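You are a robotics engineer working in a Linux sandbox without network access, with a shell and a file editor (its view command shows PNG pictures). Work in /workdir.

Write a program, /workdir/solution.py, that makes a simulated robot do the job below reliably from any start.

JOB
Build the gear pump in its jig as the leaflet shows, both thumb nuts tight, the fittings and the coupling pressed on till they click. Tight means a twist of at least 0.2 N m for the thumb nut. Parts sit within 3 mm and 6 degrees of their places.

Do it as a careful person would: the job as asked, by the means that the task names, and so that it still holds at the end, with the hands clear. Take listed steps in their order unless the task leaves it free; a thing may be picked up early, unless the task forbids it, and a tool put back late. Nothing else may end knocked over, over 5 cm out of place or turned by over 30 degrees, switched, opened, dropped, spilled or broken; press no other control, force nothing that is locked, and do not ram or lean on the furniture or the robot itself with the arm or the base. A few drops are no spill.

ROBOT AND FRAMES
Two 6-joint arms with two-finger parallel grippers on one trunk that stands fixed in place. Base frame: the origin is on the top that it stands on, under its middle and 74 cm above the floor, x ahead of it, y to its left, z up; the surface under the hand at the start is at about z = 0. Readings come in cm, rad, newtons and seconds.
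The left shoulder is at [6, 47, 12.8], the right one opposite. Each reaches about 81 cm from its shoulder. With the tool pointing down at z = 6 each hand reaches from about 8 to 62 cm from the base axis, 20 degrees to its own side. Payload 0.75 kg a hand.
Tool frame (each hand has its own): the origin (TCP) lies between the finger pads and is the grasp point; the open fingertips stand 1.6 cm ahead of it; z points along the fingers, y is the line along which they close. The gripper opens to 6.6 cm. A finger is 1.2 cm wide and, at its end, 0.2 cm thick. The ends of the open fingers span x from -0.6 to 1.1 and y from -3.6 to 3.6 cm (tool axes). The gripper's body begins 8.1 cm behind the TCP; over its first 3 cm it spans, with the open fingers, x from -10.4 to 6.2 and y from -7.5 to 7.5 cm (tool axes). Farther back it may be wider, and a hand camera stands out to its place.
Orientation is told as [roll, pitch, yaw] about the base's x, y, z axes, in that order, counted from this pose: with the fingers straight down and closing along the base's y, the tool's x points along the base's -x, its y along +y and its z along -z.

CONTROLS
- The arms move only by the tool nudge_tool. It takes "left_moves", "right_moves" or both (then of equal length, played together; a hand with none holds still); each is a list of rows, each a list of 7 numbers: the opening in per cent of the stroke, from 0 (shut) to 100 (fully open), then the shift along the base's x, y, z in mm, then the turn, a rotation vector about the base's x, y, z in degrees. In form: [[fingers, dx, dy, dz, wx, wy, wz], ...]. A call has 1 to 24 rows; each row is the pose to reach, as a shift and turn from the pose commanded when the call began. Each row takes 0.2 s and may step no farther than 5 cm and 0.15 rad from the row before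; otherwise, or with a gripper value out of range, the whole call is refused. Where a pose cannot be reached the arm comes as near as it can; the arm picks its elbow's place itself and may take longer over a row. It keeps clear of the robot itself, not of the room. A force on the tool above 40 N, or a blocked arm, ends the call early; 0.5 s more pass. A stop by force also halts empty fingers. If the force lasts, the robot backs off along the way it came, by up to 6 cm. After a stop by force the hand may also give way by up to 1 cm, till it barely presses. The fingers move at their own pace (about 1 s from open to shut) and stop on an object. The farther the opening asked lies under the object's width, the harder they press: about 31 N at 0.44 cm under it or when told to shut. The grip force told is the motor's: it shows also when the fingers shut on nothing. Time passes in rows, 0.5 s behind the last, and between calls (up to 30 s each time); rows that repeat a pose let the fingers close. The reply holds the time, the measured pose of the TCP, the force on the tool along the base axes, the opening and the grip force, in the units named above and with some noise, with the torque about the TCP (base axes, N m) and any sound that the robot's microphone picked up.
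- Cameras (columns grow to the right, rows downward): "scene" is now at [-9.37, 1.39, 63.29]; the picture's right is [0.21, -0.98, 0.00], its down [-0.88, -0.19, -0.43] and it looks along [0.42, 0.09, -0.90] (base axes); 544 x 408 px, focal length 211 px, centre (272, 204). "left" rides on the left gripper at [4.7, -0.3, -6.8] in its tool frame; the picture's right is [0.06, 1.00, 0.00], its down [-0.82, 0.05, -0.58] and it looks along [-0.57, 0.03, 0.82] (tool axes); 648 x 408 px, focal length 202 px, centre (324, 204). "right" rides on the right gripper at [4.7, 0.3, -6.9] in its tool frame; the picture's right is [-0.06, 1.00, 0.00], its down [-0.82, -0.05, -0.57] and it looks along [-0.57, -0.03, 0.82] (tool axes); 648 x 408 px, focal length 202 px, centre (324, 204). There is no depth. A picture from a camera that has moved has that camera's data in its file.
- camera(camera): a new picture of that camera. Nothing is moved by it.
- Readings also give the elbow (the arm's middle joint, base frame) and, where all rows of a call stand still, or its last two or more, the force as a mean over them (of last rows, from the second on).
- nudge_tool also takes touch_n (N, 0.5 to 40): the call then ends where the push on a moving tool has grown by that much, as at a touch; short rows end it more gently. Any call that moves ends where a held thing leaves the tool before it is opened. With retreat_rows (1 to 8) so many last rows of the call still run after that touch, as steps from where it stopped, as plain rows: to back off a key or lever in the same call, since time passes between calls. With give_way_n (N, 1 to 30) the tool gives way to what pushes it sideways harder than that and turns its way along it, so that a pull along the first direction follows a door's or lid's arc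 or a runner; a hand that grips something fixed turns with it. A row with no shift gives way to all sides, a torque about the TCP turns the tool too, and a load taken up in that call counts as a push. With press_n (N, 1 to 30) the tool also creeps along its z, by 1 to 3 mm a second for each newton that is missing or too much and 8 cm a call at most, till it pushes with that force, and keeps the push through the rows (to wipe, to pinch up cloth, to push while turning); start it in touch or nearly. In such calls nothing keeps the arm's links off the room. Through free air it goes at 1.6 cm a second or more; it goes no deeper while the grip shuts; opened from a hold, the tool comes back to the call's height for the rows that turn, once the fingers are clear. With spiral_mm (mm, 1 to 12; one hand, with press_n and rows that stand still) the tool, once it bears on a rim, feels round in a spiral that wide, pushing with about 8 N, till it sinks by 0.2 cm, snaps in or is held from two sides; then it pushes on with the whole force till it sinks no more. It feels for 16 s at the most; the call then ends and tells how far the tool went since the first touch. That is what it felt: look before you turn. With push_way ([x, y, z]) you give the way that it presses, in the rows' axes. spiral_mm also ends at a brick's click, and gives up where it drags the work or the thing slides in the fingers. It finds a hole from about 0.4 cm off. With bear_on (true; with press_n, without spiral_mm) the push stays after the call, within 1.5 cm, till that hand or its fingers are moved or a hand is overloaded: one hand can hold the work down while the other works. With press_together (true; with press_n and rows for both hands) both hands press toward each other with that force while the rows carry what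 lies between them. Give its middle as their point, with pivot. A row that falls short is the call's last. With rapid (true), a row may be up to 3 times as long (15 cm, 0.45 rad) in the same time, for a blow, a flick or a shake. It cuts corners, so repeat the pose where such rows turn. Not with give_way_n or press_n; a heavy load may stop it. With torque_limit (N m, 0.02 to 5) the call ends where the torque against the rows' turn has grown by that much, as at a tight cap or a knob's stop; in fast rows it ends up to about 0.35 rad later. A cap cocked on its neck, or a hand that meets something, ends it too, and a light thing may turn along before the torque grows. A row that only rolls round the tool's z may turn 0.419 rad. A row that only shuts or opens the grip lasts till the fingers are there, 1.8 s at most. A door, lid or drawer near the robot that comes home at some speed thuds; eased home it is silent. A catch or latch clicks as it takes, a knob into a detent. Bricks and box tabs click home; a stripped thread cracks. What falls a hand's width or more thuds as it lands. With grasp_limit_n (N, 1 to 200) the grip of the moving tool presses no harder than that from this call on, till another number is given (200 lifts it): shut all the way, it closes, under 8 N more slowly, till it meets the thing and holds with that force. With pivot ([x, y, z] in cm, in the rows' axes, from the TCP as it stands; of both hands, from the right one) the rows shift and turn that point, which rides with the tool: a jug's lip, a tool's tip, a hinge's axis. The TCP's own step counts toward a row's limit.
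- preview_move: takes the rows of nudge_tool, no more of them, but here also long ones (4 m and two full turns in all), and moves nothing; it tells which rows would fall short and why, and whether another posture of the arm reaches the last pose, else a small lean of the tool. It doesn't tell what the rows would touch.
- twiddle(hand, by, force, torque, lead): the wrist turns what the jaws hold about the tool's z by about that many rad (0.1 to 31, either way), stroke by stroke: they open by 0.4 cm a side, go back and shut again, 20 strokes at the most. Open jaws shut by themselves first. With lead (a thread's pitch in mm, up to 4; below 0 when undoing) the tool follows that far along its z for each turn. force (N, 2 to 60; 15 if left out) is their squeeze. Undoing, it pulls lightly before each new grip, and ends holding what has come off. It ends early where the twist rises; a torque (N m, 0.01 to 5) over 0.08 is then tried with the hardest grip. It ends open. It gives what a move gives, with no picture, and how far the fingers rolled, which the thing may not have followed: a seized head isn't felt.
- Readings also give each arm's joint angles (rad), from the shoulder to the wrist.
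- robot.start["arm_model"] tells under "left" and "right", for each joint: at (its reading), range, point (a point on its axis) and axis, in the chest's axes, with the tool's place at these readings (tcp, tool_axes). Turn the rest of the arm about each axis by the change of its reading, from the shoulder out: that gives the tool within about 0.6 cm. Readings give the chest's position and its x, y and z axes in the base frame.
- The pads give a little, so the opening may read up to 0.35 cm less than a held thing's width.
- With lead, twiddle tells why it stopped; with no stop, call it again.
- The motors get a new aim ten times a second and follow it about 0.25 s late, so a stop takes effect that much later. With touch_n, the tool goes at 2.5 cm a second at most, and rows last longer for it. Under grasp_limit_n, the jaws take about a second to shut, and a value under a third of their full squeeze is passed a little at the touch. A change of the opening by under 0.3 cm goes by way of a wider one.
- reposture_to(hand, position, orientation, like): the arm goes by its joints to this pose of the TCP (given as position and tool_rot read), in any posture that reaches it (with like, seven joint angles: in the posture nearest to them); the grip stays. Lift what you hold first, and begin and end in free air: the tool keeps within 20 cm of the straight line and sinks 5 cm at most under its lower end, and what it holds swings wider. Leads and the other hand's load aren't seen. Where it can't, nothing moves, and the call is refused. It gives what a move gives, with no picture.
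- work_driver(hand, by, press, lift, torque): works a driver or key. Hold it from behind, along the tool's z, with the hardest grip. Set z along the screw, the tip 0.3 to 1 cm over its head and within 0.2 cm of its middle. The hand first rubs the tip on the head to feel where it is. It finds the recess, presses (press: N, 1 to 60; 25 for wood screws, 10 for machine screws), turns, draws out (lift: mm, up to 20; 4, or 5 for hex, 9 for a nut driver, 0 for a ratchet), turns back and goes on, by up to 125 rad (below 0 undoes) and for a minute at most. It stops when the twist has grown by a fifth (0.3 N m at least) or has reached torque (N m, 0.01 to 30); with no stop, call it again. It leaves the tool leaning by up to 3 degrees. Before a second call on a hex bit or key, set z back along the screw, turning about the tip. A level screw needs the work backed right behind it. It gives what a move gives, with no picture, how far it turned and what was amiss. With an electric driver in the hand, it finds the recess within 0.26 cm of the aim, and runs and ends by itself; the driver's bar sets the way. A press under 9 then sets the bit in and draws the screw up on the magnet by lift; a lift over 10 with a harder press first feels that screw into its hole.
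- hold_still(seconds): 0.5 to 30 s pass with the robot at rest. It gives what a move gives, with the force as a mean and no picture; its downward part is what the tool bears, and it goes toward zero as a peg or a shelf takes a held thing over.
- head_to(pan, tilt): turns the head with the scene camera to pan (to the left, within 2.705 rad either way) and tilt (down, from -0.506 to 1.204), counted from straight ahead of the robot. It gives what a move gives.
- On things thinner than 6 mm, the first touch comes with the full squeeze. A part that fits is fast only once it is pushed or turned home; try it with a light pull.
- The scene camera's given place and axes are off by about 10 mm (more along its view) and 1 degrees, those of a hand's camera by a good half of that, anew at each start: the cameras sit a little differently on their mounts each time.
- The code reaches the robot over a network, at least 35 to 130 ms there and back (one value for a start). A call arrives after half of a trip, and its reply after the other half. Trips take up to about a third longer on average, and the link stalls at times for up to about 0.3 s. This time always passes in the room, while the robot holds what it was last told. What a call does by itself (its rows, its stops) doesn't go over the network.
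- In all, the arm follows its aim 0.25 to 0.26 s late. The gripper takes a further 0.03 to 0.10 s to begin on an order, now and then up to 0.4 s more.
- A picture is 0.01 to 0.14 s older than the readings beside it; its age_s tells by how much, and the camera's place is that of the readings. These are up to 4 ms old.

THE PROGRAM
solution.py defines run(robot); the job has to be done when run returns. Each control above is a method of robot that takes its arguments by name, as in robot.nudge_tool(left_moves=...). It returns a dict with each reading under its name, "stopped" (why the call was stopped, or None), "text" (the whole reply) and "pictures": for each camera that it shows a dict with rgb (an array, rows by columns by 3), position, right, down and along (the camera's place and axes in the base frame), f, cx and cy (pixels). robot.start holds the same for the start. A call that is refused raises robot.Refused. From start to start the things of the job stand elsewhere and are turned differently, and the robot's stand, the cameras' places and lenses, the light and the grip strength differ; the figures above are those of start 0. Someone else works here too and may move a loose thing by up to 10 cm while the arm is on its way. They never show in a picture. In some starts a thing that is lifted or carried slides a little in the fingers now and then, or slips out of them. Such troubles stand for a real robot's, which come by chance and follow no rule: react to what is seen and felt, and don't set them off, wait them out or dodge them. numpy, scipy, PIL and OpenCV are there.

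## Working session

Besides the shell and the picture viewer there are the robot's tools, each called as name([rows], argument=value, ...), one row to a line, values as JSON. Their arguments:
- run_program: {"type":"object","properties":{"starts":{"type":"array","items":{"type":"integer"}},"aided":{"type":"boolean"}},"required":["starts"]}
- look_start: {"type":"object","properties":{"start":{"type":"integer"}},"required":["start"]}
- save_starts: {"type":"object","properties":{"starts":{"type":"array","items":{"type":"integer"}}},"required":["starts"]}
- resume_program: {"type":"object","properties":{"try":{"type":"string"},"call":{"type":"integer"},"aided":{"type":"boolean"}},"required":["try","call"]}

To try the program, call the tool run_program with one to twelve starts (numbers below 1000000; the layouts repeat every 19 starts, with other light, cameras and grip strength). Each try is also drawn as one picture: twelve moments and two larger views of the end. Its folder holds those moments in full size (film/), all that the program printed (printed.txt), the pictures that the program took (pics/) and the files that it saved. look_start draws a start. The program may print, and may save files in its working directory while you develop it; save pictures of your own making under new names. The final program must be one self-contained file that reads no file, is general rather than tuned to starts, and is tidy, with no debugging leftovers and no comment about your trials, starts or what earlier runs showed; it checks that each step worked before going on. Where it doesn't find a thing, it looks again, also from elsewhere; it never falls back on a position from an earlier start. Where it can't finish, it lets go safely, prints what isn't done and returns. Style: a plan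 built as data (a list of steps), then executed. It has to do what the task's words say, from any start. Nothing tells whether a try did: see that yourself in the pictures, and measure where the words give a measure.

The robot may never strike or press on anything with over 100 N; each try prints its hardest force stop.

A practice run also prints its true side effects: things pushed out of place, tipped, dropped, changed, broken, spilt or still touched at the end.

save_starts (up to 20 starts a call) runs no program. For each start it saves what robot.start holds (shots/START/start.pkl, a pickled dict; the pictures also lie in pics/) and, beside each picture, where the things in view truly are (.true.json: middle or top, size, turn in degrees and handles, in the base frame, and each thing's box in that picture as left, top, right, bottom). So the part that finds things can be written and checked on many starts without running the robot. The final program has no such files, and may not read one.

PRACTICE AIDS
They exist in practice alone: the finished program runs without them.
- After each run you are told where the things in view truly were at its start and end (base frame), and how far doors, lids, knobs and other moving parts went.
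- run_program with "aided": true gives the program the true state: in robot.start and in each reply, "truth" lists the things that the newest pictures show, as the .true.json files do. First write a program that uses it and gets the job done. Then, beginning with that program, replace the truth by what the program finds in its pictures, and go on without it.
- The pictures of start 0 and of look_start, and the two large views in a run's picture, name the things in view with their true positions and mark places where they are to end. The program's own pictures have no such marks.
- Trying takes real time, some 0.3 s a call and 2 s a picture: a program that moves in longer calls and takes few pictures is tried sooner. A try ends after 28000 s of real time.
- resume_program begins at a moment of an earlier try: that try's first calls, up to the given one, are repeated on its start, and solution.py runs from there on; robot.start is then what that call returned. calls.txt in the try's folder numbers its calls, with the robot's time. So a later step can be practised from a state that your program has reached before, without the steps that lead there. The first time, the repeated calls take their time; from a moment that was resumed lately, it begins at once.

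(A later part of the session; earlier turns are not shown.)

View /workdir/tmp/a.png

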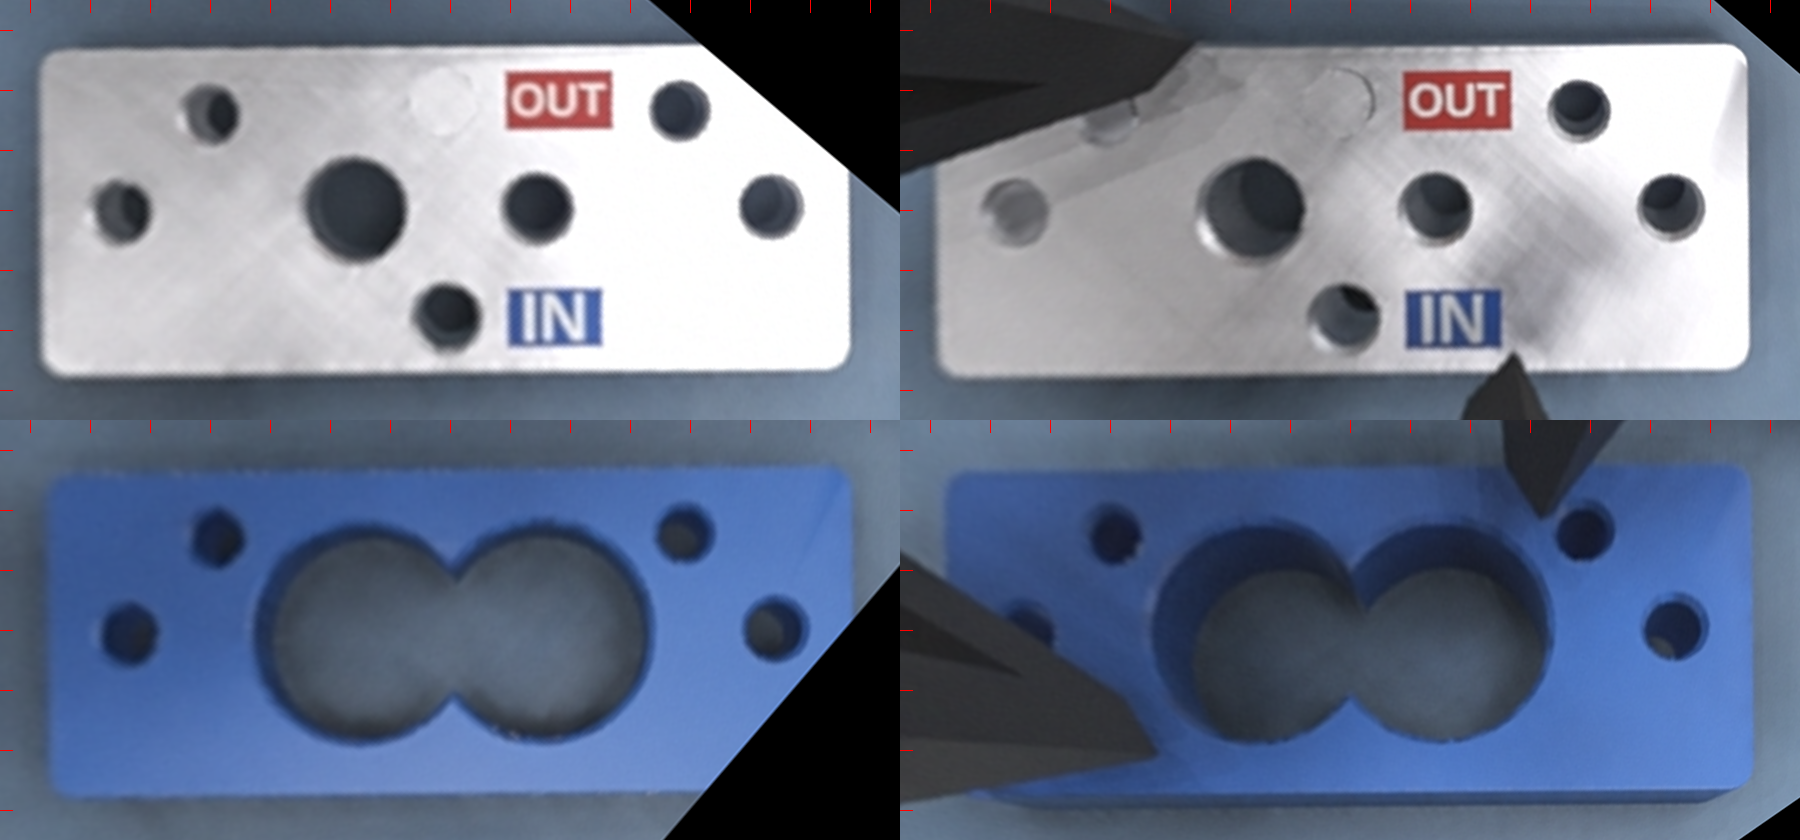

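```bash
cd /workdir && ls -la . dev dev/src tmp runs && cat dev/src/a_geometry.py
```

```text
.:
total 36
drwxr-xr-x  8 agent agent 4096 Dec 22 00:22 .
drwxr-xr-x 22 root  root  4096 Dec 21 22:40 ..
drwxr-xr-x  4 agent agent 4096 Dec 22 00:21 dev
drwxr-xr-x  2 agent agent 4096 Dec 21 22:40 pics
drwxr-xr-x 20 agent agent 4096 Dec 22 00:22 runs
drwxr-xr-x 21 agent agent 4096 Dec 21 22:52 shots
-rw-r--r--  1 agent agent 1750 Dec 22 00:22 solution.py
drwxr-xr-x  3 agent agent 4096 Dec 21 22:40 start0
drwxr-xr-x  2 agent agent 4096 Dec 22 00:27 tmp

dev:
total 76
drwxr-xr-x 4 agent agent  4096 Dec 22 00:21 .
drwxr-xr-x 8 agent agent  4096 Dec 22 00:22 ..
drwxr-xr-x 2 agent agent  4096 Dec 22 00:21 __pycache__
-rw-r--r-- 1 agent agent   136 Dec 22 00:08 build.py
-rw-r--r-- 1 agent agent  3492 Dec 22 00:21 collect.py
-rw-r--r-- 1 agent agent  1546 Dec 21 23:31 ex.py
-rw-r--r-- 1 agent agent  1285 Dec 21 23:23 kin.py
-rw-r--r-- 1 agent agent 33352 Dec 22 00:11 pump.py
-rw-r--r-- 1 agent agent  1263 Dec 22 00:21 rig.py
drwxr-xr-x 2 agent agent  4096 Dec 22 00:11 src
-rw-r--r-- 1 agent agent  2680 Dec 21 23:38 vis0.py

dev/src:
total 44
drwxr-xr-x 2 agent agent 4096 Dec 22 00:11 .
drwxr-xr-x 4 agent agent 4096 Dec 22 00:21 ..
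-rw-r--r-- 1 agent agent 7698 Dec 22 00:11 a_geometry.py
-rw-r--r-- 1 agent agent 7148 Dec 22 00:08 b_vision.py
-rw-r--r-- 1 agent agent 2613 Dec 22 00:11 c_parts.py
-rw-r--r-- 1 agent agent 8078 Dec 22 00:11 d_arm.py
-rw-r--r-- 1 agent agent 7815 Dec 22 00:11 e_bench.py

runs:
total 80
drwxr-xr-x 20 agent agent 4096 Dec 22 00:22 .
drwxr-xr-x  8 agent agent 4096 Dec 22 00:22 ..
drwxr-xr-x  3 agent agent 4096 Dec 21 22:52 002_start1
drwxr-xr-x  4 agent agent 4096 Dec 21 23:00 003_start0
drwxr-xr-x  4 agent agent 4096 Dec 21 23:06 004_start0
drwxr-xr-x  4 agent agent 4096 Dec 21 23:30 005_start0
drwxr-xr-x  4 agent agent 4096 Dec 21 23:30 005_start1
drwxr-xr-x  4 agent agent 4096 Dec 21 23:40 006_start13
drwxr-xr-x  4 agent agent 4096 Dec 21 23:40 006_start3
drwxr-xr-x  4 agent agent 4096 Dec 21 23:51 007_start1
drwxr-xr-x  4 agent agent 4096 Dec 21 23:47 007_start13
drwxr-xr-x  4 agent agent 4096 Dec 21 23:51 007_start14
drwxr-xr-x  4 agent agent 4096 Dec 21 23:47 007_start5
drwxr-xr-x  4 agent agent 4096 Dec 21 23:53 008_start26
drwxr-xr-x  4 agent agent 4096 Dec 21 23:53 008_start7
drwxr-xr-x  4 agent agent 4096 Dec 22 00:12 009_start1
drwxr-xr-x  4 agent agent 4096 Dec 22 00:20 009_start16
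drwxr-xr-x  4 agent agent 4096 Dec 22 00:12 009_start9
drwxr-xr-x  4 agent agent 4096 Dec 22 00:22 010_start16
drwxr-xr-x  4 agent agent 4096 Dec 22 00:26 011_start16

tmp:
total 21852
drwxr-xr-x 2 agent agent    4096 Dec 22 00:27 .
drwxr-xr-x 8 agent agent    4096 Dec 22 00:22 ..
-rw-r--r-- 1 agent agent 1198063 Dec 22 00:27 a.png
-rw-r--r-- 1 agent agent     675 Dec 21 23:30 an1.py
-rw-r--r-- 1 agent agent     571 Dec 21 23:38 an2.py
-rw-r--r-- 1 agent agent    2783 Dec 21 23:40 an3.py
-rw-r--r-- 1 agent agent    2623 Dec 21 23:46 an4.py
-rw-r--r-- 1 agent agent    1984 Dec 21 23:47 an5.py
-rw-r--r-- 1 agent agent    1661 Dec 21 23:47 an5b.py
-rw-r--r-- 1 agent agent    3444 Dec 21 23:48 an6.py
-rw-r--r-- 1 agent agent    1909 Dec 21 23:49 an7.py
-rw-r--r-- 1 agent agent 2183268 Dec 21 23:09 b.png
-rw-r--r-- 1 agent agent 2037383 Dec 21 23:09 c.png
-rw-r--r-- 1 agent agent    2097 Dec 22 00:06 fing.pkl
-rw-r--r-- 1 agent agent    3733 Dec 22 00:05 fing.py
-rw-r--r-- 1 agent agent 2193837 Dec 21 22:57 lay0.png
-rw-r--r-- 1 agent agent 2099720 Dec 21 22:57 lay1.png
-rw-r--r-- 1 agent agent 2152114 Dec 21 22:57 lay2.png
-rw-r--r-- 1 agent agent 2284668 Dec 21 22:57 lay3.png
-rw-r--r-- 1 agent agent 1612566 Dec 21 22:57 lay4.png
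-rw-r--r-- 1 agent agent     475 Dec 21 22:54 lst.py
-rw-r--r-- 1 agent agent 1560072 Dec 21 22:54 s0.png
-rw-r--r-- 1 agent agent 1721214 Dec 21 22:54 s1.png
-rw-r--r-- 1 agent agent 1549288 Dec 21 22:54 s2.png
-rw-r--r-- 1 agent agent 1690716 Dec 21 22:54 s3.png
-rw-r--r-- 1 agent agent     973 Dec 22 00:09 t1.py
-rw-r--r-- 1 agent agent    1151 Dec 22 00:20 t2.py
-rw-r--r-- 1 agent agent     760 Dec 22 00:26 t3.py
-rw-r--r-- 1 agent agent     816 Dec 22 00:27 t4.py
"""Build the gear pump in its jig.

Lengths are in cm and angles in rad; a pose is a 4x4 matrix. The job is the list PLAN at the
end of this file. Both arms are first calibrated by looking at their own fingers and at the jig;
each part is then found, picked, measured in the hand, fitted and checked with the hand camera.
"""
from dataclasses import dataclass, field

import cv2
import numpy as np
from scipy.spatial import ConvexHull
from scipy.spatial.transform import Rotation

X, Y, Z = np.eye(3)
DOWN = np.diag([-1.0, 1.0, -1.0, 1.0])


class Trouble(Exception):
    """Something did not go as it should."""


# ---------------------------------------------------------------- poses

def pose(shift=(0, 0, 0), turn=(0, 0, 0)):
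    shift, turn = np.broadcast_arrays(np.asarray(shift, float), np.asarray(turn, float))
    T = np.zeros(shift.shape[:-1] + (4, 4))
    T[..., :3, :3] = Rotation.from_rotvec(np.array(turn.reshape(-1, 3))).as_matrix().reshape(turn.shape + (3,))
    T[..., :3, 3] = shift
    T[..., 3, 3] = 1
    return T


def about(axis, angle):
    return pose(turn=np.multiply.outer(angle, axis))


def along(axis, length):
    return pose(np.multiply.outer(length, axis))


def inv(T):
    return np.linalg.inv(T)


def origin(T):
    return T[..., :3, 3]


def carry(T, points):
    """Points (n, 3) of the frame or frames T, in the frame that T is given in."""
    return points @ np.swapaxes(T[..., :3, :3], -1, -2) + T[..., None, :3, 3]


def moved(T, change):
    """T shifted by change[:3] and turned about its own origin by change[3:], in outer axes."""
    change = np.asarray(change, float)
    result = pose(turn=change[..., 3:]) @ T
    result[..., :3, 3] = origin(T) + change[..., :3]
    return result


def gap(A, B):
    """The change that takes A to B."""
    turn = B[..., :3, :3] @ np.swapaxes(A[..., :3, :3], -1, -2)
    turn = Rotation.from_matrix(turn.reshape(-1, 3, 3)).as_rotvec().reshape(turn.shape[:-1])
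    return np.concatenate([origin(B) - origin(A), turn], -1)


def norm(v):
    return np.linalg.norm(v, axis=-1)


def unit(v):
    return v / np.maximum(norm(v), 1e-9)[..., None]


def heading(T):
    return np.arctan2(T[1, 0], T[0, 0])


def tilt(T):
    return np.arccos(np.clip(T[..., 2, 2], -1, 1))


def wrapped(angle, period=2 * np.pi):
    return (angle + period / 2) % period - period / 2


def circle(radius, z=0.0, centre=(0, 0), count=16):
    a = (np.arange(count) + 0.5) * 2 * np.pi / count
    return np.c_[centre[0] + radius * np.cos(a), centre[1] + radius * np.sin(a), np.full(count, z)]


def lattice(*axes):
    return np.stack(np.meshgrid(*axes, indexing="ij"), -1).reshape(-1, len(axes)).astype(float)


# ---------------------------------------------------------------- shapes

class Solid:
    """A convex body, as the planes that bound it."""

    def __init__(self, corners):
        self.corners = np.asarray(corners, float)
        planes = np.unique(ConvexHull(self.corners).equations.round(6), axis=0)
        self.normals, self.offsets = planes[:, :3], planes[:, 3]

    def distance(self, points):
        return (points @ self.normals.T + self.offsets).max(-1)

    def hides(self, points, eye, margin):
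        """Which of the points cannot be seen from eye for this body, grown by margin."""
        start = points @ self.normals.T + self.offsets - margin
        rate = (eye - points) @ self.normals.T
        cut = -start / np.where(np.abs(rate) < 1e-9, 1e-9, rate)
        enter = np.where(rate <= -1e-9, cut, 0).max(1)
        leave = np.where(rate > -1e-9, cut, 1).min(1)
        return np.maximum(enter, 0) < np.minimum(leave, 1)


class Shape:
    """What a thing looks like (edges) and what room it takes (solids), in its own frame.

    An edge's side is +1 where the thing is lighter than what lies beyond the edge, -1 where it
    is darker and 0 where that is not known. A faint edge counts only where it is an outline.
    """

    def __init__(self, spacing=0.2):
        self.spacing = spacing
        self.edges = np.zeros((0, 8))
        self.walls = []
        self.solids = []

    def line(self, a, b, side=0, trim=0.0, faint=False):
        a, b = np.array(a, float), np.array(b, float)
        way, length = unit(b - a), norm(b - a) - 2 * trim
        count = max(1, round(length / self.spacing))
        points = a + np.outer(trim + (np.arange(count) + 0.5) * length / count, way)
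        self.edges = np.r_[self.edges, np.c_[points, np.tile([*way, side, faint], (count, 1))]]
        return self

    def ring(self, radius, z, centre=(0, 0), side=0, faint=False):
        points = circle(radius, z, centre, max(12, round(2 * np.pi * radius / self.spacing)))
        ways = np.cross(Z, unit(points - [*centre, z]))
        self.edges = np.r_[self.edges, np.c_[points, ways, np.tile([side, faint], (len(points), 1))]]
        return self

    def frame(self, half_x, half_y, z, side=0, trim=0.5, faint=False):
        corners = [(half_x, -half_y, z), (half_x, half_y, z), (-half_x, half_y, z), (-half_x, -half_y, z)]
        for a, b in zip(corners, corners[1:] + corners[:1]):
            self.line(a, b, side, trim, faint)
        return self

    def box(self, half_x, half_y, low, high):
        self.solids.append(Solid(lattice((-half_x, half_x), (-half_y, half_y), (low, high))))
        return self

    def drum(self, radius, low, high, centre=(0, 0), side=0, wall=True):
        self.solids.append(Solid(np.r_[circle(radius, low, centre), circle(radius, high, centre)]))
        if wall:
            self.walls.append((np.array([*centre, 0.0]), radius, low, high, side))
        return self

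    def outline(self, eye):
        """Points, directions and sides of the edges that face eye."""
        facing = ((eye - self.edges[:, :3]) * np.cross(self.edges[:, 3:6], Z)).sum(1) > 0
        edges = [self.edges[~facing | (self.edges[:, 7] == 0), :7]]
        for centre, radius, low, high, side in self.walls:
            toward = (eye - centre) * [1, 1, 0]
            if norm(toward) > 1.5 * radius:
                heights = np.arange(low + 0.15, high - 0.1, self.spacing)
                for sign in (1, -1):
                    out = about(Z, sign * np.arccos(radius / norm(toward)))[:3, :3] @ unit(toward)
                    points = centre + radius * out + np.outer(heights, Z)
                    edges.append(np.c_[points, np.tile([0, 0, sign, side], (len(points), 1))])
        edges = np.concatenate(edges)
        for solid in self.solids:
            edges = edges[~solid.hides(edges[:, :3], eye, -0.02)]
        return edges[:, :3], edges[:, 3:6], edges[:, 6]

    def distance(self, points):
        return np.min([solid.distance(points) for solid in self.solids], 0)


def fingers(opening):
    """Both fingers in the tool frame: the edges at their tips and what they hide."""
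    shape = Shape(0.15)
    for sign in (1, -1):
        def placed(points):
            return (np.array(points) + [0, opening / 2, 0]) * [1, sign, 1]
        front, tip, heel, back = placed(FINGER_EDGE)
        for a, b, trim in ((front, tip, 0.35), (tip, heel, 0.22), (heel, back, 0.25)):
            shape.line(*(a, b)[::sign], side=-1, trim=trim)
        shape.solids += [Solid(placed(FINGER_BLADE)), Solid(placed(FINGER_ROOT))]
    return shape


FINGER_EDGE = [(1.58, 1.835, -2), (0.8, 0.05, 1.97), (-0.16, -0.01, 1.81), (-1.57, 0.385, -2)]
FINGER_BLADE = FINGER_EDGE + [(2.3, 0.75, -5.5), (2.25, 3.3, -5.5), (-2.9, 0.75, -5.5), (-2.9, 3.1, -5.5)]
FINGER_ROOT = [(1.8, 0.55, -2.9), (1.8, 2.3, -2.9), (3.3, 0.6, -4), (3.3, 2.9, -4), (3.8, 0.8, -5.2), (3.8, 3.3, -5.2),
               (3, 0.8, -9), (3, 3.3, -9), (-2.9, 0.75, -5.5), (-2.9, 3.3, -5.5), (-2.9, 0.8, -9), (-2.9, 3.3, -9)]
```

```bash
cd /workdir && cat dev/src/b_vision.py dev/src/c_parts.py
```

```text
# ---------------------------------------------------------------- pictures

def camera_pose(picture):
    u, _, vt = np.linalg.svd(np.array([picture["right"], picture["down"], picture["along"]], float).T)
    T = pose(picture["position"])
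    T[:3, :3] = u @ vt
    return T


class View:
    """A picture, the camera's pose, and the (shape, pose) pairs that may be in the way."""

    def __init__(self, picture, camera, blockers=()):
        self.rgb = np.asarray(picture["rgb"])
        self.image = cv2.GaussianBlur(self.rgb.astype(np.float32), (0, 0), 0.7)
        self.focal = picture["f"]
        self.centre = np.array([picture["cx"], picture["cy"]]) - 0.5
        self.camera = camera
        self.blockers = list(blockers)

    def project(self, points):
        local = (points - origin(self.camera)) @ self.camera[:3, :3]
        return local[..., :2] / np.maximum(local[..., 2:], 0.1) * self.focal + self.centre

    def inside(self, pixels, border=4):
        return ((pixels > border) & (pixels < np.array(self.image.shape[1::-1]) - 1 - border)).all(-1)

    def sees(self, points, others=()):
        clear = self.inside(self.project(points))
        for shape, T in [*self.blockers, *others]:
            back = inv(T)
            local, eye = carry(back, points), origin(back @ self.camera)
            for solid in shape.solids:
                clear &= ~solid.hides(local, eye, 0.04)
        return clear

    def read(self, image, pixels):
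        """The image's nearest values at any array of pixels; 0 outside of it."""
        column, row = np.moveaxis(np.rint(pixels).astype(int), -1, 0)
        height, width = image.shape[:2]
        return image[row.clip(0, height - 1), column.clip(0, width - 1)] * self.inside(pixels, 0)

    def match(self, shape, T, reach, others=()):
        """For each edge point in sight: the point, the nearest edge in the picture, its normal and strength."""
        points, ways, sides = shape.outline(origin(inv(T) @ self.camera))
        clear = self.sees(carry(T, points), others)
        points, ways, sides = points[clear], ways[clear], sides[clear]
        if not len(points):
            return points, np.zeros((0, 2)), np.zeros((0, 2)), np.zeros(0)
        pixels = self.project(carry(T, points))
        tangents = unit(self.project(carry(T, points + 0.01 * ways)) - pixels)
        normals = np.c_[-tangents[:, 1], tangents[:, 0]]
        steps = np.arange(-reach - 1, reach + 1.01, 0.5)
        grid = (pixels[:, None] + normals[:, None] * steps[:, None]).astype(np.float32)
        profile = cv2.remap(self.image, grid[..., 0], grid[..., 1], cv2.INTER_CUBIC, borderMode=cv2.BORDER_REPLICATE)
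        change = profile[:, 2:] - profile[:, :-2]
        slope = norm(change) * (change.sum(2) * sides[:, None] <= 0)
        middle, steps = slope[:, 1:-1], steps[2:-2]
        peaks = middle * (middle >= slope[:, :-2]) * (middle >= slope[:, 2:])
        rows, best = np.arange(len(points)), np.argmax(np.sqrt(peaks) * np.exp(-0.5 * (steps / reach) ** 2), 1)
        a, b, c = (slope[rows, best + k] for k in range(3))
        offsets = steps[best] + 0.5 * np.clip(0.5 * (a - c) / np.minimum(a - 2 * b + c, -1e-6), -1, 1)
        offsets += GLARE * change[rows, best + 1].sum(1) / np.maximum(b * 3 ** 0.5, 1e-6)
        return points, pixels + normals * offsets[:, None], normals, peaks[rows, best]


GLARE = 0.15        # pixels by which a light face seems to reach beyond its edge
FAINT = 5.0         # the weakest change of colour per pixel that counts as an edge


@dataclass
class Fit:
    pose: np.ndarray
    information: np.ndarray     # what the edges alone tell of the pose
    support: float              # the share of the edges in sight that were found in place
    count: int                  # how many edge points were in sight


def spread(shift, turn, axes=np.eye(4)):
    """The covariance of a pose, from standard deviations along and about the given axes."""
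    R = np.kron(np.eye(2), axes[:3, :3])
    return R @ np.diag(np.r_[np.broadcast_to(shift, 3), np.broadcast_to(turn, 3)] ** 2) @ R.T


def fit(views, shape, expected, covariance, start=None, reaches=(4, 3, 2, 1.5), others=()):
    """The pose near the expected one at which the shape's edges lie on those in the pictures."""
    T, prior = expected if start is None else start, inv(covariance)
    for reach in reaches:
        matches = [view.match(shape, T, reach, others) for view in views]
        strength = np.concatenate([match[3] for match in matches])
        for scale in (reach / 2, reach / 3, reach / 4):
            misses, slopes = [], []
            for view, (points, pixels, normals, _) in zip(views, matches):
                world = carry(T, points)
                local = carry(inv(view.camera), world)
                depth = np.maximum(local[:, 2:], 0.1)
                pull = np.c_[normals, -(normals * local[:, :2] / depth).sum(1)] * view.focal / depth
                pull = pull @ view.camera[:3, :3].T
                misses.append(((pixels - view.project(world)) * normals).sum(1))
                slopes.append(np.c_[pull, np.cross(world - origin(T), pull)])
            misses, slopes = np.concatenate(misses), np.concatenate(slopes)
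            weights = (strength > FAINT) * np.minimum(strength / 20, 1) / (1 + (misses / scale) ** 2) / 0.6 ** 2
            information = (slopes.T * weights) @ slopes
            T = moved(T, np.linalg.solve(information + prior, (slopes.T * weights) @ misses + prior @ gap(T, expected)))
    found = (strength > FAINT) & (np.abs(misses) < 0.7)
    return Fit(T, information, found.sum() / max(len(found), 1), len(found))


def climb(score, expected, covariance, rounds=5, count=400):
    """The pose that scores best, by ever narrower sampling round the expected one."""
    random, root = np.random.default_rng(0), np.linalg.cholesky(covariance)
    best = np.zeros((1, 6))
    for level in range(rounds):
        draws = np.r_[best, best[random.integers(len(best), size=count)] + random.normal(size=(count, 6)) * 0.55 ** level]
        scores = score(moved(expected, draws @ root.T)) - 0.002 * (draws ** 2).sum(1)
        best = draws[np.argsort(-scores)[:8]]
    return moved(expected, root @ best[0])


def contrast(view, shape, T, width):
    """A score for poses near T: how far the edges with a known side show it, that many pixels out."""
    points, ways, sides = shape.outline(origin(inv(T) @ view.camera))
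    chosen = np.flatnonzero(view.sees(carry(T, points)) & (sides != 0))
    chosen = chosen[::max(1, len(chosen) // 120)]
    points, ways, sides = points[chosen], ways[chosen], sides[chosen]
    light = cv2.GaussianBlur(np.log(view.image.sum(2) + 30), (0, 0), width / 2)

    def score(poses):
        pixels = view.project(carry(poses, points))
        tangents = unit(view.project(carry(poses, points + 0.01 * ways)) - pixels)
        out = np.stack([-tangents[..., 1], tangents[..., 0]], -1) * width
        steps = (view.read(light, pixels - out) - view.read(light, pixels + out)) * view.inside(pixels, width + 1)
        return np.clip(steps * sides, -0.5, 0.5).sum(-1) / max(len(points), 1)
    return score


# ---------------------------------------------------------------- the things on the bench

STUDS = [(0, 5.4), (0, -5.4)]
DOWEL_HOLES = [(1.6, 3.9), (1.6, -3.9)]
DRIVE_HOLE, IDLER_HOLE = (0, 1.52), (0, -1.52)
PLATE_TOP, BASE_TOP = 0.8, 3.0


def jig_shape():
    """The jig with the pump's base in it. The dowel holes lie toward x."""
    shape = Shape(0.3).box(5, 11, 0, PLATE_TOP).box(2.7, 6.7, PLATE_TOP, BASE_TOP)
    shape.frame(5, 11, PLATE_TOP, side=-1, faint=True).frame(5, 11, 0, side=-1).frame(2.7, 6.7, BASE_TOP, side=1)
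    for centre in STUDS:
        shape.drum(0.42, BASE_TOP, 6.7, centre, wall=False)
    for centre in DOWEL_HOLES:
        shape.ring(0.49, BASE_TOP, centre, side=-1)
    for centre in (DRIVE_HOLE, IDLER_HOLE):
        shape.ring(0.59, BASE_TOP, centre, side=-1)
    return shape


def hull(corners):
    shape = Shape()
    shape.solids.append(Solid(corners))
    return shape


def hand_points(opening):
    """Points all over the gripper, in the tool frame."""
    points = [lattice((-3.2, 0, 3.2), np.linspace(-7.5, 7.5, 7), (-8.1, -11.5)),
              lattice((3.5, 6.3), (-1.3, 1.3), (-5.8, -8.5)),
              lattice((-10.4, -8, -5), (-2.5, 0, 2.5), (-10, -12.5, -15)),
              circle(3.5, -16, count=8), circle(3.5, -21, count=8)]
    for z in (1.85, 1.4, 0.9, 0.3, -0.4, -1.2, -2, -3, -4, -5.5):
        back, front, inner, outer = (np.interp(-z, (-1.9, 2, 4, 5.5), values) for values in (
            (-0.2, -1.6, -2.3, -2.9), (0.8, 1.6, 3.3, 3.8), (0, 0.4, 0.6, 0.75), (0.2, 1.85, 2.8, 3.3)))
        sides = opening / 2 + np.linspace(inner, outer, 2 if z > 0 else 3)
        points.append(lattice(np.linspace(back, front, 4), np.r_[sides, -sides], [z]))
    return np.concatenate(points)


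def clearance(poses, points, obstacles, enough=4.0):
    """For each pose, how far the points that it carries stay from the (shape, pose) obstacles."""
    world = carry(poses, points)
    least = np.full(world.shape[:-1], float(enough))
    for shape, T in obstacles:
        corners = carry(T, np.concatenate([solid.corners for solid in shape.solids]))
        near = ((world > corners.min(0) - enough) & (world < corners.max(0) + enough)).all(-1)
        if near.any():
            least[near] = np.minimum(least[near], shape.distance(carry(inv(T), world[near])))
    return least.min(-1)


JIG = jig_shape()
MAST = hull(np.r_[circle(5.5), circle(5.5, 12), circle(5, 45, (-7, 0))])
ARM_FOOT = Shape().drum(12, 0, 2.5).drum(8, 0, 16)
LEAFLET = hull(np.r_[lattice((0, 19.3), (-21, 21), [0]), lattice([13.4], (-21, 21), [26.5])])
CARTON = Shape().box(7, 10, 0, 11)
```

```bash
cd /workdir && cat dev/src/d_arm.py dev/src/e_bench.py
```

```text
# ---------------------------------------------------------------- an arm

JOINT_LOW = np.array([-2.9, -1.2, 0.5, -2.0, 0.35, -2.95])
JOINT_HIGH = np.array([2.9, 1.35, 2.75, 2.0, 2.14, 2.95])
FRICTION = np.array([3, 16, 5, 4, 4, 4]) * 1e-3     # how far a joint's aim leads it before it moves
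ERROR_SPREAD = np.r_[[0.04] * 6, [0.25] * 3, [0.01] * 3, [0.08] * 3, [0.006] * 3]
STROKE = 6.6


class Arm:
    """One arm with its gripper and camera.

    Joint values are: heading, upper arm, elbow, forearm roll, wrist pitch, tool roll, as read.
    `errors` (joint zeros, shoulder pose, tool pose) turn these into the true pose of the tool.
    """

    def __init__(self, robot, side):
        self.robot, self.side = robot, side
        model = robot.start["arm_model"][side]
        points = np.array(model["point"] + [model["tcp"]])[[1, 3, 5, 7]]
        self.shoulder = points[0] + robot.start["chest position"]
        self.links = norm(np.diff(points, axis=0))
        self.errors, self.offsets = np.zeros(18), [np.zeros(6)]
        self.take(robot.start)
        self.aim, self.slack, self.grip = self.joints.copy(), np.zeros(6), 100.0
        self.lens = robot.start["pictures"][side]
        self.told_mount = inv(self.told) @ camera_pose(self.lens)
        self.mount = self.told_mount

    def chain(self, q):
        a, b, c, d, e, f = np.moveaxis(q, -1, 0)
        upper, fore, hand = (along(Z, length) for length in self.links)
        return (pose(self.shoulder) @ about(Z, a) @ about(Y, b) @ upper @ about(Y, c) @ fore
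                @ about(Z, d) @ about(Y, e) @ about(Z, f) @ hand)

    def unchain(self, T):
        upper, fore, hand = self.links
        wrist = origin(T) - hand * T[..., :3, 2] - self.shoulder
        a = np.arctan2(wrist[..., 1], wrist[..., 0])
        c = np.arccos(np.clip((norm(wrist) ** 2 - upper ** 2 - fore ** 2) / (2 * upper * fore), -1, 1))
        b = np.arctan2(norm(wrist[..., :2]), wrist[..., 2]) - np.arctan2(fore * np.sin(c), upper + fore * np.cos(c))
        M = about(Y, -b - c) @ about(Z, -a) @ T
        return np.stack([a, b, c, np.arctan2(M[..., 1, 2], M[..., 0, 2]), tilt(M), np.arctan2(M[..., 2, 1], -M[..., 2, 0])], -1)

    def footing(self, errors):
        return pose(self.shoulder + errors[6:9], errors[9:12]) @ pose(-self.shoulder)

    def tool_at(self, q, errors=None):
        errors = self.errors if errors is None else errors
        return self.footing(errors) @ self.chain(q + errors[:6]) @ pose(errors[12:15], errors[15:])

    def joints_for(self, T):
        errors = self.errors
        return self.unchain(inv(self.footing(errors)) @ T @ inv(pose(errors[12:15], errors[15:]))) - errors[:6]

    def room(self, q):
        """How far the joints stay from their limits; below 0 where the arm cannot go."""
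        room = np.minimum(q - JOINT_LOW, JOINT_HIGH - q).min(-1)
        return np.minimum(room, q[..., 2] + self.errors[2] - 0.4)

    @property
    def tool(self):
        return self.tool_at(self.joints)

    def take(self, reply):
        T = pose(reply[self.side + "_position"])
        T[:3, :3] = Rotation.from_euler("xyz", reply[self.side + "_tool_rot"]).as_matrix()
        self.told = T @ DOWN
        self.joints = self.unchain(self.told @ moved(pose(), np.median(self.offsets, 0)))
        self.opening = reply[self.side + "_gripper_width"]
        self.reply = reply
        return reply

    def send(self, rows, **options):
        rows = [[float(self.grip), *(10 * row[:3]).tolist(), *np.degrees(row[3:]).tolist()] for row in rows]
        return self.take(self.robot.nudge_tool(**{self.side + "_moves": rows}, **options))

    def follow(self, path, **options):
        """Go through these joint values, leading each joint by its friction. False if cut short."""
        before, lead = self.joints, self.aim - self.joints - self.slack
        aims, slack, mark = [self.aim], self.slack, self.joints
        for q in path:
            going = np.abs(q - mark) > 0.0008
            slack, mark = np.where(going, FRICTION * np.sign(q - mark), slack), np.where(going, q, mark)
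            step = gap(self.chain(aims[-1]), self.chain(q + lead + slack))
            count = int(max(norm(step[:3]) / 4.6, norm(step[3:]) / 0.14)) + 1
            aims += list(np.linspace(aims[-1], q + lead + slack, count + 1)[1:])
        aims = np.array(aims)
        for first in range(0, len(aims) - 1, 24):
            poses = self.chain(aims[first:first + 25])
            reply = self.send(gap(poses[0], poses[1:]), **options)
            if reply["stopped"] or any("out of reach" in key for key in reply):
                self.aim, self.slack = self.joints + lead, np.zeros(6)
                return False
        self.aim, self.slack = aims[-1], slack
        return True

    def swing(self, *goals):
        """Go by the joints through these values, easing into the last."""
        path, start = [], self.joints
        for goal in goals:
            poses = self.chain(np.linspace(start, goal, 9))
            steps = gap(poses[:-1], poses[1:])
            count = int(8 * max(norm(steps[:, :3]).max() / 4.2, norm(steps[:, 3:]).max() / 0.13)) + 1
            path += list(np.linspace(start, goal, count + 1)[1:])
            start = goal
        last = path[-2] if len(path) > 1 else self.joints
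        return self.follow(path[:-1] + [last + share * (start - last) for share in (0.65, 0.9, 1)])

    def line(self, goal, pace=1.5, **options):
        """Go straight to this true pose, by at most pace per row."""
        start = self.tool
        change = gap(start, goal)
        count = int(max(norm(change[:3]) / pace, norm(change[3:]) / 0.1)) + 1
        shares = np.r_[np.arange(1, count), count - 0.3, count] / count
        return self.follow(self.joints_for(moved(start, np.outer(shares, change))), **options)

    def settle(self, goal, point=(0, 0, 0), within=0.05, height=0.1, turn=0.012, tries=6):
        """Trim the joints till a point of the tool is where the goal has it. Returns its miss."""
        spot, scale = pose(point), 1 / np.array([within, within, height, turn, turn, turn])
        choices = lattice(*[(0, 1)] * 6)[1:]
        for attempt in range(tries + 1):
            here = self.tool @ spot
            miss = gap(here, goal @ spot)
            if attempt == tries or max(norm(miss[:2]) / within, *np.abs(miss * scale)[2:]) < 1:
                return miss
            slopes = (gap(here, self.tool_at(self.joints + 1e-4 * np.eye(6)) @ spot) / 1e-4 * scale).T
            steps = np.linalg.pinv(slopes * choices[:, None]) @ (miss * scale)
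            doubt = choices * (0.001 + 0.4 * np.abs(FRICTION * np.sign(steps) - self.slack))
            cost = ((steps @ slopes.T - miss * scale) ** 2).sum(1) + doubt ** 2 @ (slopes ** 2).sum(0)
            step = steps[np.argmin(cost)]
            self.follow([self.joints + 0.7 * step, self.joints + step])

    def set_opening(self, width, **options):
        self.grip = float(np.clip(100 * width / STROKE, 0, 100))
        return self.send(np.zeros((2, 6)), **options)

    def look(self):
        picture = self.robot.camera(camera=self.side)["pictures"][self.side]
        told = camera_pose(picture) @ inv(self.told_mount)
        self.offsets.append(gap(pose(), inv(self.told) @ told))
        self.joints = self.unchain(told)
        view = View(picture, self.tool @ self.mount, [(fingers(self.opening), self.tool)])
        view.joints = self.joints
        return view

    def find_mount(self, pictures):
        """Learn where the camera truly sits from pictures of the open fingers."""
        views, shape = [View(picture, self.told_mount) for picture in pictures], fingers(STROKE)
        shape.solids, covariance = [], spread((0.45, 0.4, 0.6), 0.007)
        scores = [contrast(view, shape, pose(), 2.5) for view in views]
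        start = climb(lambda poses: np.mean([score(poses) for score in scores], 0), pose(), covariance)
        found = fit(views, shape, pose(), covariance, start, (6, 4, 3, 2, 1.5))
        self.mount = inv(found.pose) @ self.told_mount
        return found.support > 0.6


# ---------------------------------------------------------------- the bench

class Bench:
    """The robot's arms and what it knows of the things before it."""

    def __init__(self, robot):
        self.robot = robot
        self.arms = [Arm(robot, side) for side in ("left", "right")]
        self.furniture = [(MAST, pose())] + [(ARM_FOOT, pose(arm.shoulder * [1, 1, 0])) for arm in self.arms]
        self.jig = pose()
        self.sightings = []
        self.load = {arm: np.zeros((0, 3)) for arm in self.arms}

    def obstacles(self):
        return self.furniture + [(JIG, self.jig)]

    # ------------------------------------------------------------ getting about

    def raised(self, arm, q, height):
        """Joints that hold the tool as q does but that high, nearer to the shoulder if need be."""
        T = arm.tool_at(q)
        inward = unit((arm.shoulder - origin(T)) * [1, 1, 0])
        poses = pose(Z * max(0, height - T[2, 3]) + np.outer(np.arange(14), inward)) @ T
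        options = arm.joints_for(poses)
        good = (arm.room(options) > 0) & (np.abs(options[:, 5] - q[5]) < 1)
        return options[np.argmax(good)] if good.any() else q

    def travel(self, arm, goal):
        """Go to these joint values by the shortest of a few routes that keeps clear of everything."""
        points = np.r_[hand_points(arm.opening)[::2], self.load[arm]]
        obstacles, start = self.obstacles(), arm.joints

        def leeway(joints):
            poses = arm.tool_at(joints)
            return np.minimum(clearance(poses, points, obstacles), carry(poses, points)[..., 2].min(-1))

        routes = [[goal]]
        for height in (12, 16, 21):
            up, over = self.raised(arm, start, height), self.raised(arm, goal, height)
            middle = (up + over) / 2
            inner = arm.joints_for(pose(np.r_[24, arm.shoulder[1] * 0.4, height + 3]) @ DOWN)
            routes += [[up, goal], [over, goal], [up, over, goal], [up, np.r_[inner[:5], middle[5]], over, goal]]
        ends, merits = leeway(np.array([start, goal])), []
        for route in routes:
            stops = [start, *route]
            joints = np.concatenate([np.linspace(a, b, 3 + int(25 * np.abs(b - a).max())) for a, b in zip(stops, stops[1:])])
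            way = origin(arm.tool_at(joints))
            wanted = np.minimum(ends[0] + 0.3 * norm(way - way[0]), ends[1] + 0.3 * norm(way - way[-1])) - 0.2
            merits.append((leeway(joints) - np.minimum(wanted, 3)).min())
            if merits[-1] >= 0:
                break
        if not arm.swing(*routes[np.argmax(merits)]):
            raise Trouble(f"the {arm.side} arm was stopped on its way")

    def park(self, arm):
        goal = arm.joints_for(pose((33, arm.shoulder[1], 25)) @ DOWN)
        if np.abs(goal - arm.joints)[:5].max() > 0.15:
            self.travel(arm, np.r_[goal[:5], np.clip(arm.joints[5], -1.6, 1.6)])

    # ------------------------------------------------------------ calibration

    def jig_misses(self, arm, joints, seen, values):
        """How far the jig, seen from the tool at these joints, lies from where the values have it."""
        return gap(pose((*values[18:20], 0), Z * values[20]), arm.tool_at(joints, values[:18]) @ seen)

    def jig_slopes(self, arm, joints, seen):
        values = np.r_[arm.errors, self.jig[:2, 3], heading(self.jig)]
        misses = self.jig_misses(arm, joints, seen, values)
        slopes = [self.jig_misses(arm, joints, seen, values + 1e-5 * step) - misses for step in np.eye(21)]
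        return misses, np.stack(slopes, -1) / 1e-5

    def learn(self, arm, view, found):
        """Add a sighting of the jig and work out both arms' errors and the jig's place anew."""
        blur = spread(0.05, 0.002)
        weight = inv(np.eye(6) + found.information @ blur) @ found.information
        self.sightings.append((arm, view.joints, inv(view.camera @ inv(arm.mount)) @ found.pose, weight))
        prior = np.r_[ERROR_SPREAD, ERROR_SPREAD, 3, 3, 0.3] ** -2.0
        for _ in range(3):
            normal = np.diag(prior)
            pull = -prior * np.r_[self.arms[0].errors, self.arms[1].errors, 0, 0, 0]
            for index, each in enumerate(self.arms):
                own = [sighting[1:] for sighting in self.sightings if sighting[0] is each]
                if own:
                    joints, seen, weights = map(np.array, zip(*own))
                    misses, slopes = self.jig_slopes(each, joints, seen)
                    weights = weights / (1 + np.einsum("ni,nij,nj->n", misses, weights, misses) / 30)[:, None, None] ** (_ > 1)
                    columns = np.r_[18 * index + np.arange(18), 36, 37, 38]
                    normal[np.ix_(columns, columns)] += np.einsum("nia,nij,njb->ab", slopes, weights, slopes, optimize=True)
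                    pull[columns] -= np.einsum("nia,nij,nj->a", slopes, weights, misses)
            change = np.linalg.solve(normal, pull)
            for index, each in enumerate(self.arms):
                each.errors = each.errors + change[18 * index:18 * index + 18]
            self.jig = moved(self.jig, np.r_[change[36:38], 0, 0, 0, change[38]])
        self.covariance = inv(normal)

    def doubt(self, arm):
        """The covariance of this arm's errors and of the jig's place."""
        if not self.sightings:
            return np.diag(np.r_[ERROR_SPREAD, 1.5, 1.5, 0.05] ** 2)
        columns = np.r_[18 * self.arms.index(arm) + np.arange(18), 36, 37, 38]
        return self.covariance[np.ix_(columns, columns)]

    def outlooks(self, arm):
        """Joints from which this arm's camera has the whole jig in sight."""
        random, count = np.random.default_rng(0), 2500
        places = origin(self.jig) + random.uniform((-24, -30, 13), (10, 30, 22), (count, 3))
        poses = pose(places, random.uniform(-0.4, 0.4, (count, 3)) * [1, 1, 0]) @ about(Z, random.uniform(-np.pi, np.pi, count)) @ DOWN
        joints = arm.joints_for(poses)
        keep = (arm.room(joints) > 0.05) & (np.abs(joints[:, 3]) < 0.7) & (norm(places - origin(self.jig)) < 30)
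        poses, joints = poses[keep], joints[keep]
        marks = carry(inv(poses) @ self.jig, lattice((-4, 0, 4), (-9, -3, 3, 9), [1.5]))
        view = View(arm.lens, arm.mount, [(fingers(STROKE), pose())])
        seen = view.sees(marks.reshape(-1, 3)).reshape(len(poses), -1).mean(1)
        keep = (seen > 0.9) & (clearance(poses, hand_points(STROKE)[::2], self.obstacles(), 5) > 4.5)
        return joints[keep]

    def calibrate(self, arm, looks=7):
        joints = self.outlooks(arm)
        blur, done = spread(0.08, 0.004), 0
        for _ in range(2 * looks):
            poses = arm.tool_at(joints)
            slopes = self.jig_slopes(arm, joints, inv(poses) @ self.jig)[1]
            gain = np.linalg.slogdet(slopes @ self.doubt(arm) @ np.swapaxes(slopes, 1, 2) + blur)[1]
            gain -= 0.25 * np.abs(joints - arm.joints).max(1)
            if not done:
                gain = -norm((origin(poses @ arm.mount) - origin(self.jig))[:, :2])
            choice = np.argmax(gain)
            self.travel(arm, joints[choice])
            joints = np.delete(joints, choice, 0)
            view = arm.look()
            slopes = self.jig_slopes(arm, view.joints, inv(arm.tool) @ self.jig)[1]
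            covariance = slopes @ self.doubt(arm) @ slopes.T + 2 * blur
            start = climb(contrast(view, JIG, self.jig, 6 if not done else 3), self.jig, covariance, count=400 if done else 1500)
            found = fit([view], JIG, self.jig, 4 * covariance, start, (6, 4, 3, 2, 1.5))
            if found.support > 0.55 and found.count > 100:
                self.learn(arm, view, found)
                done += 1
            if done == looks:
                return
        raise Trouble(f"the {arm.side} camera could not make out the jig")
```

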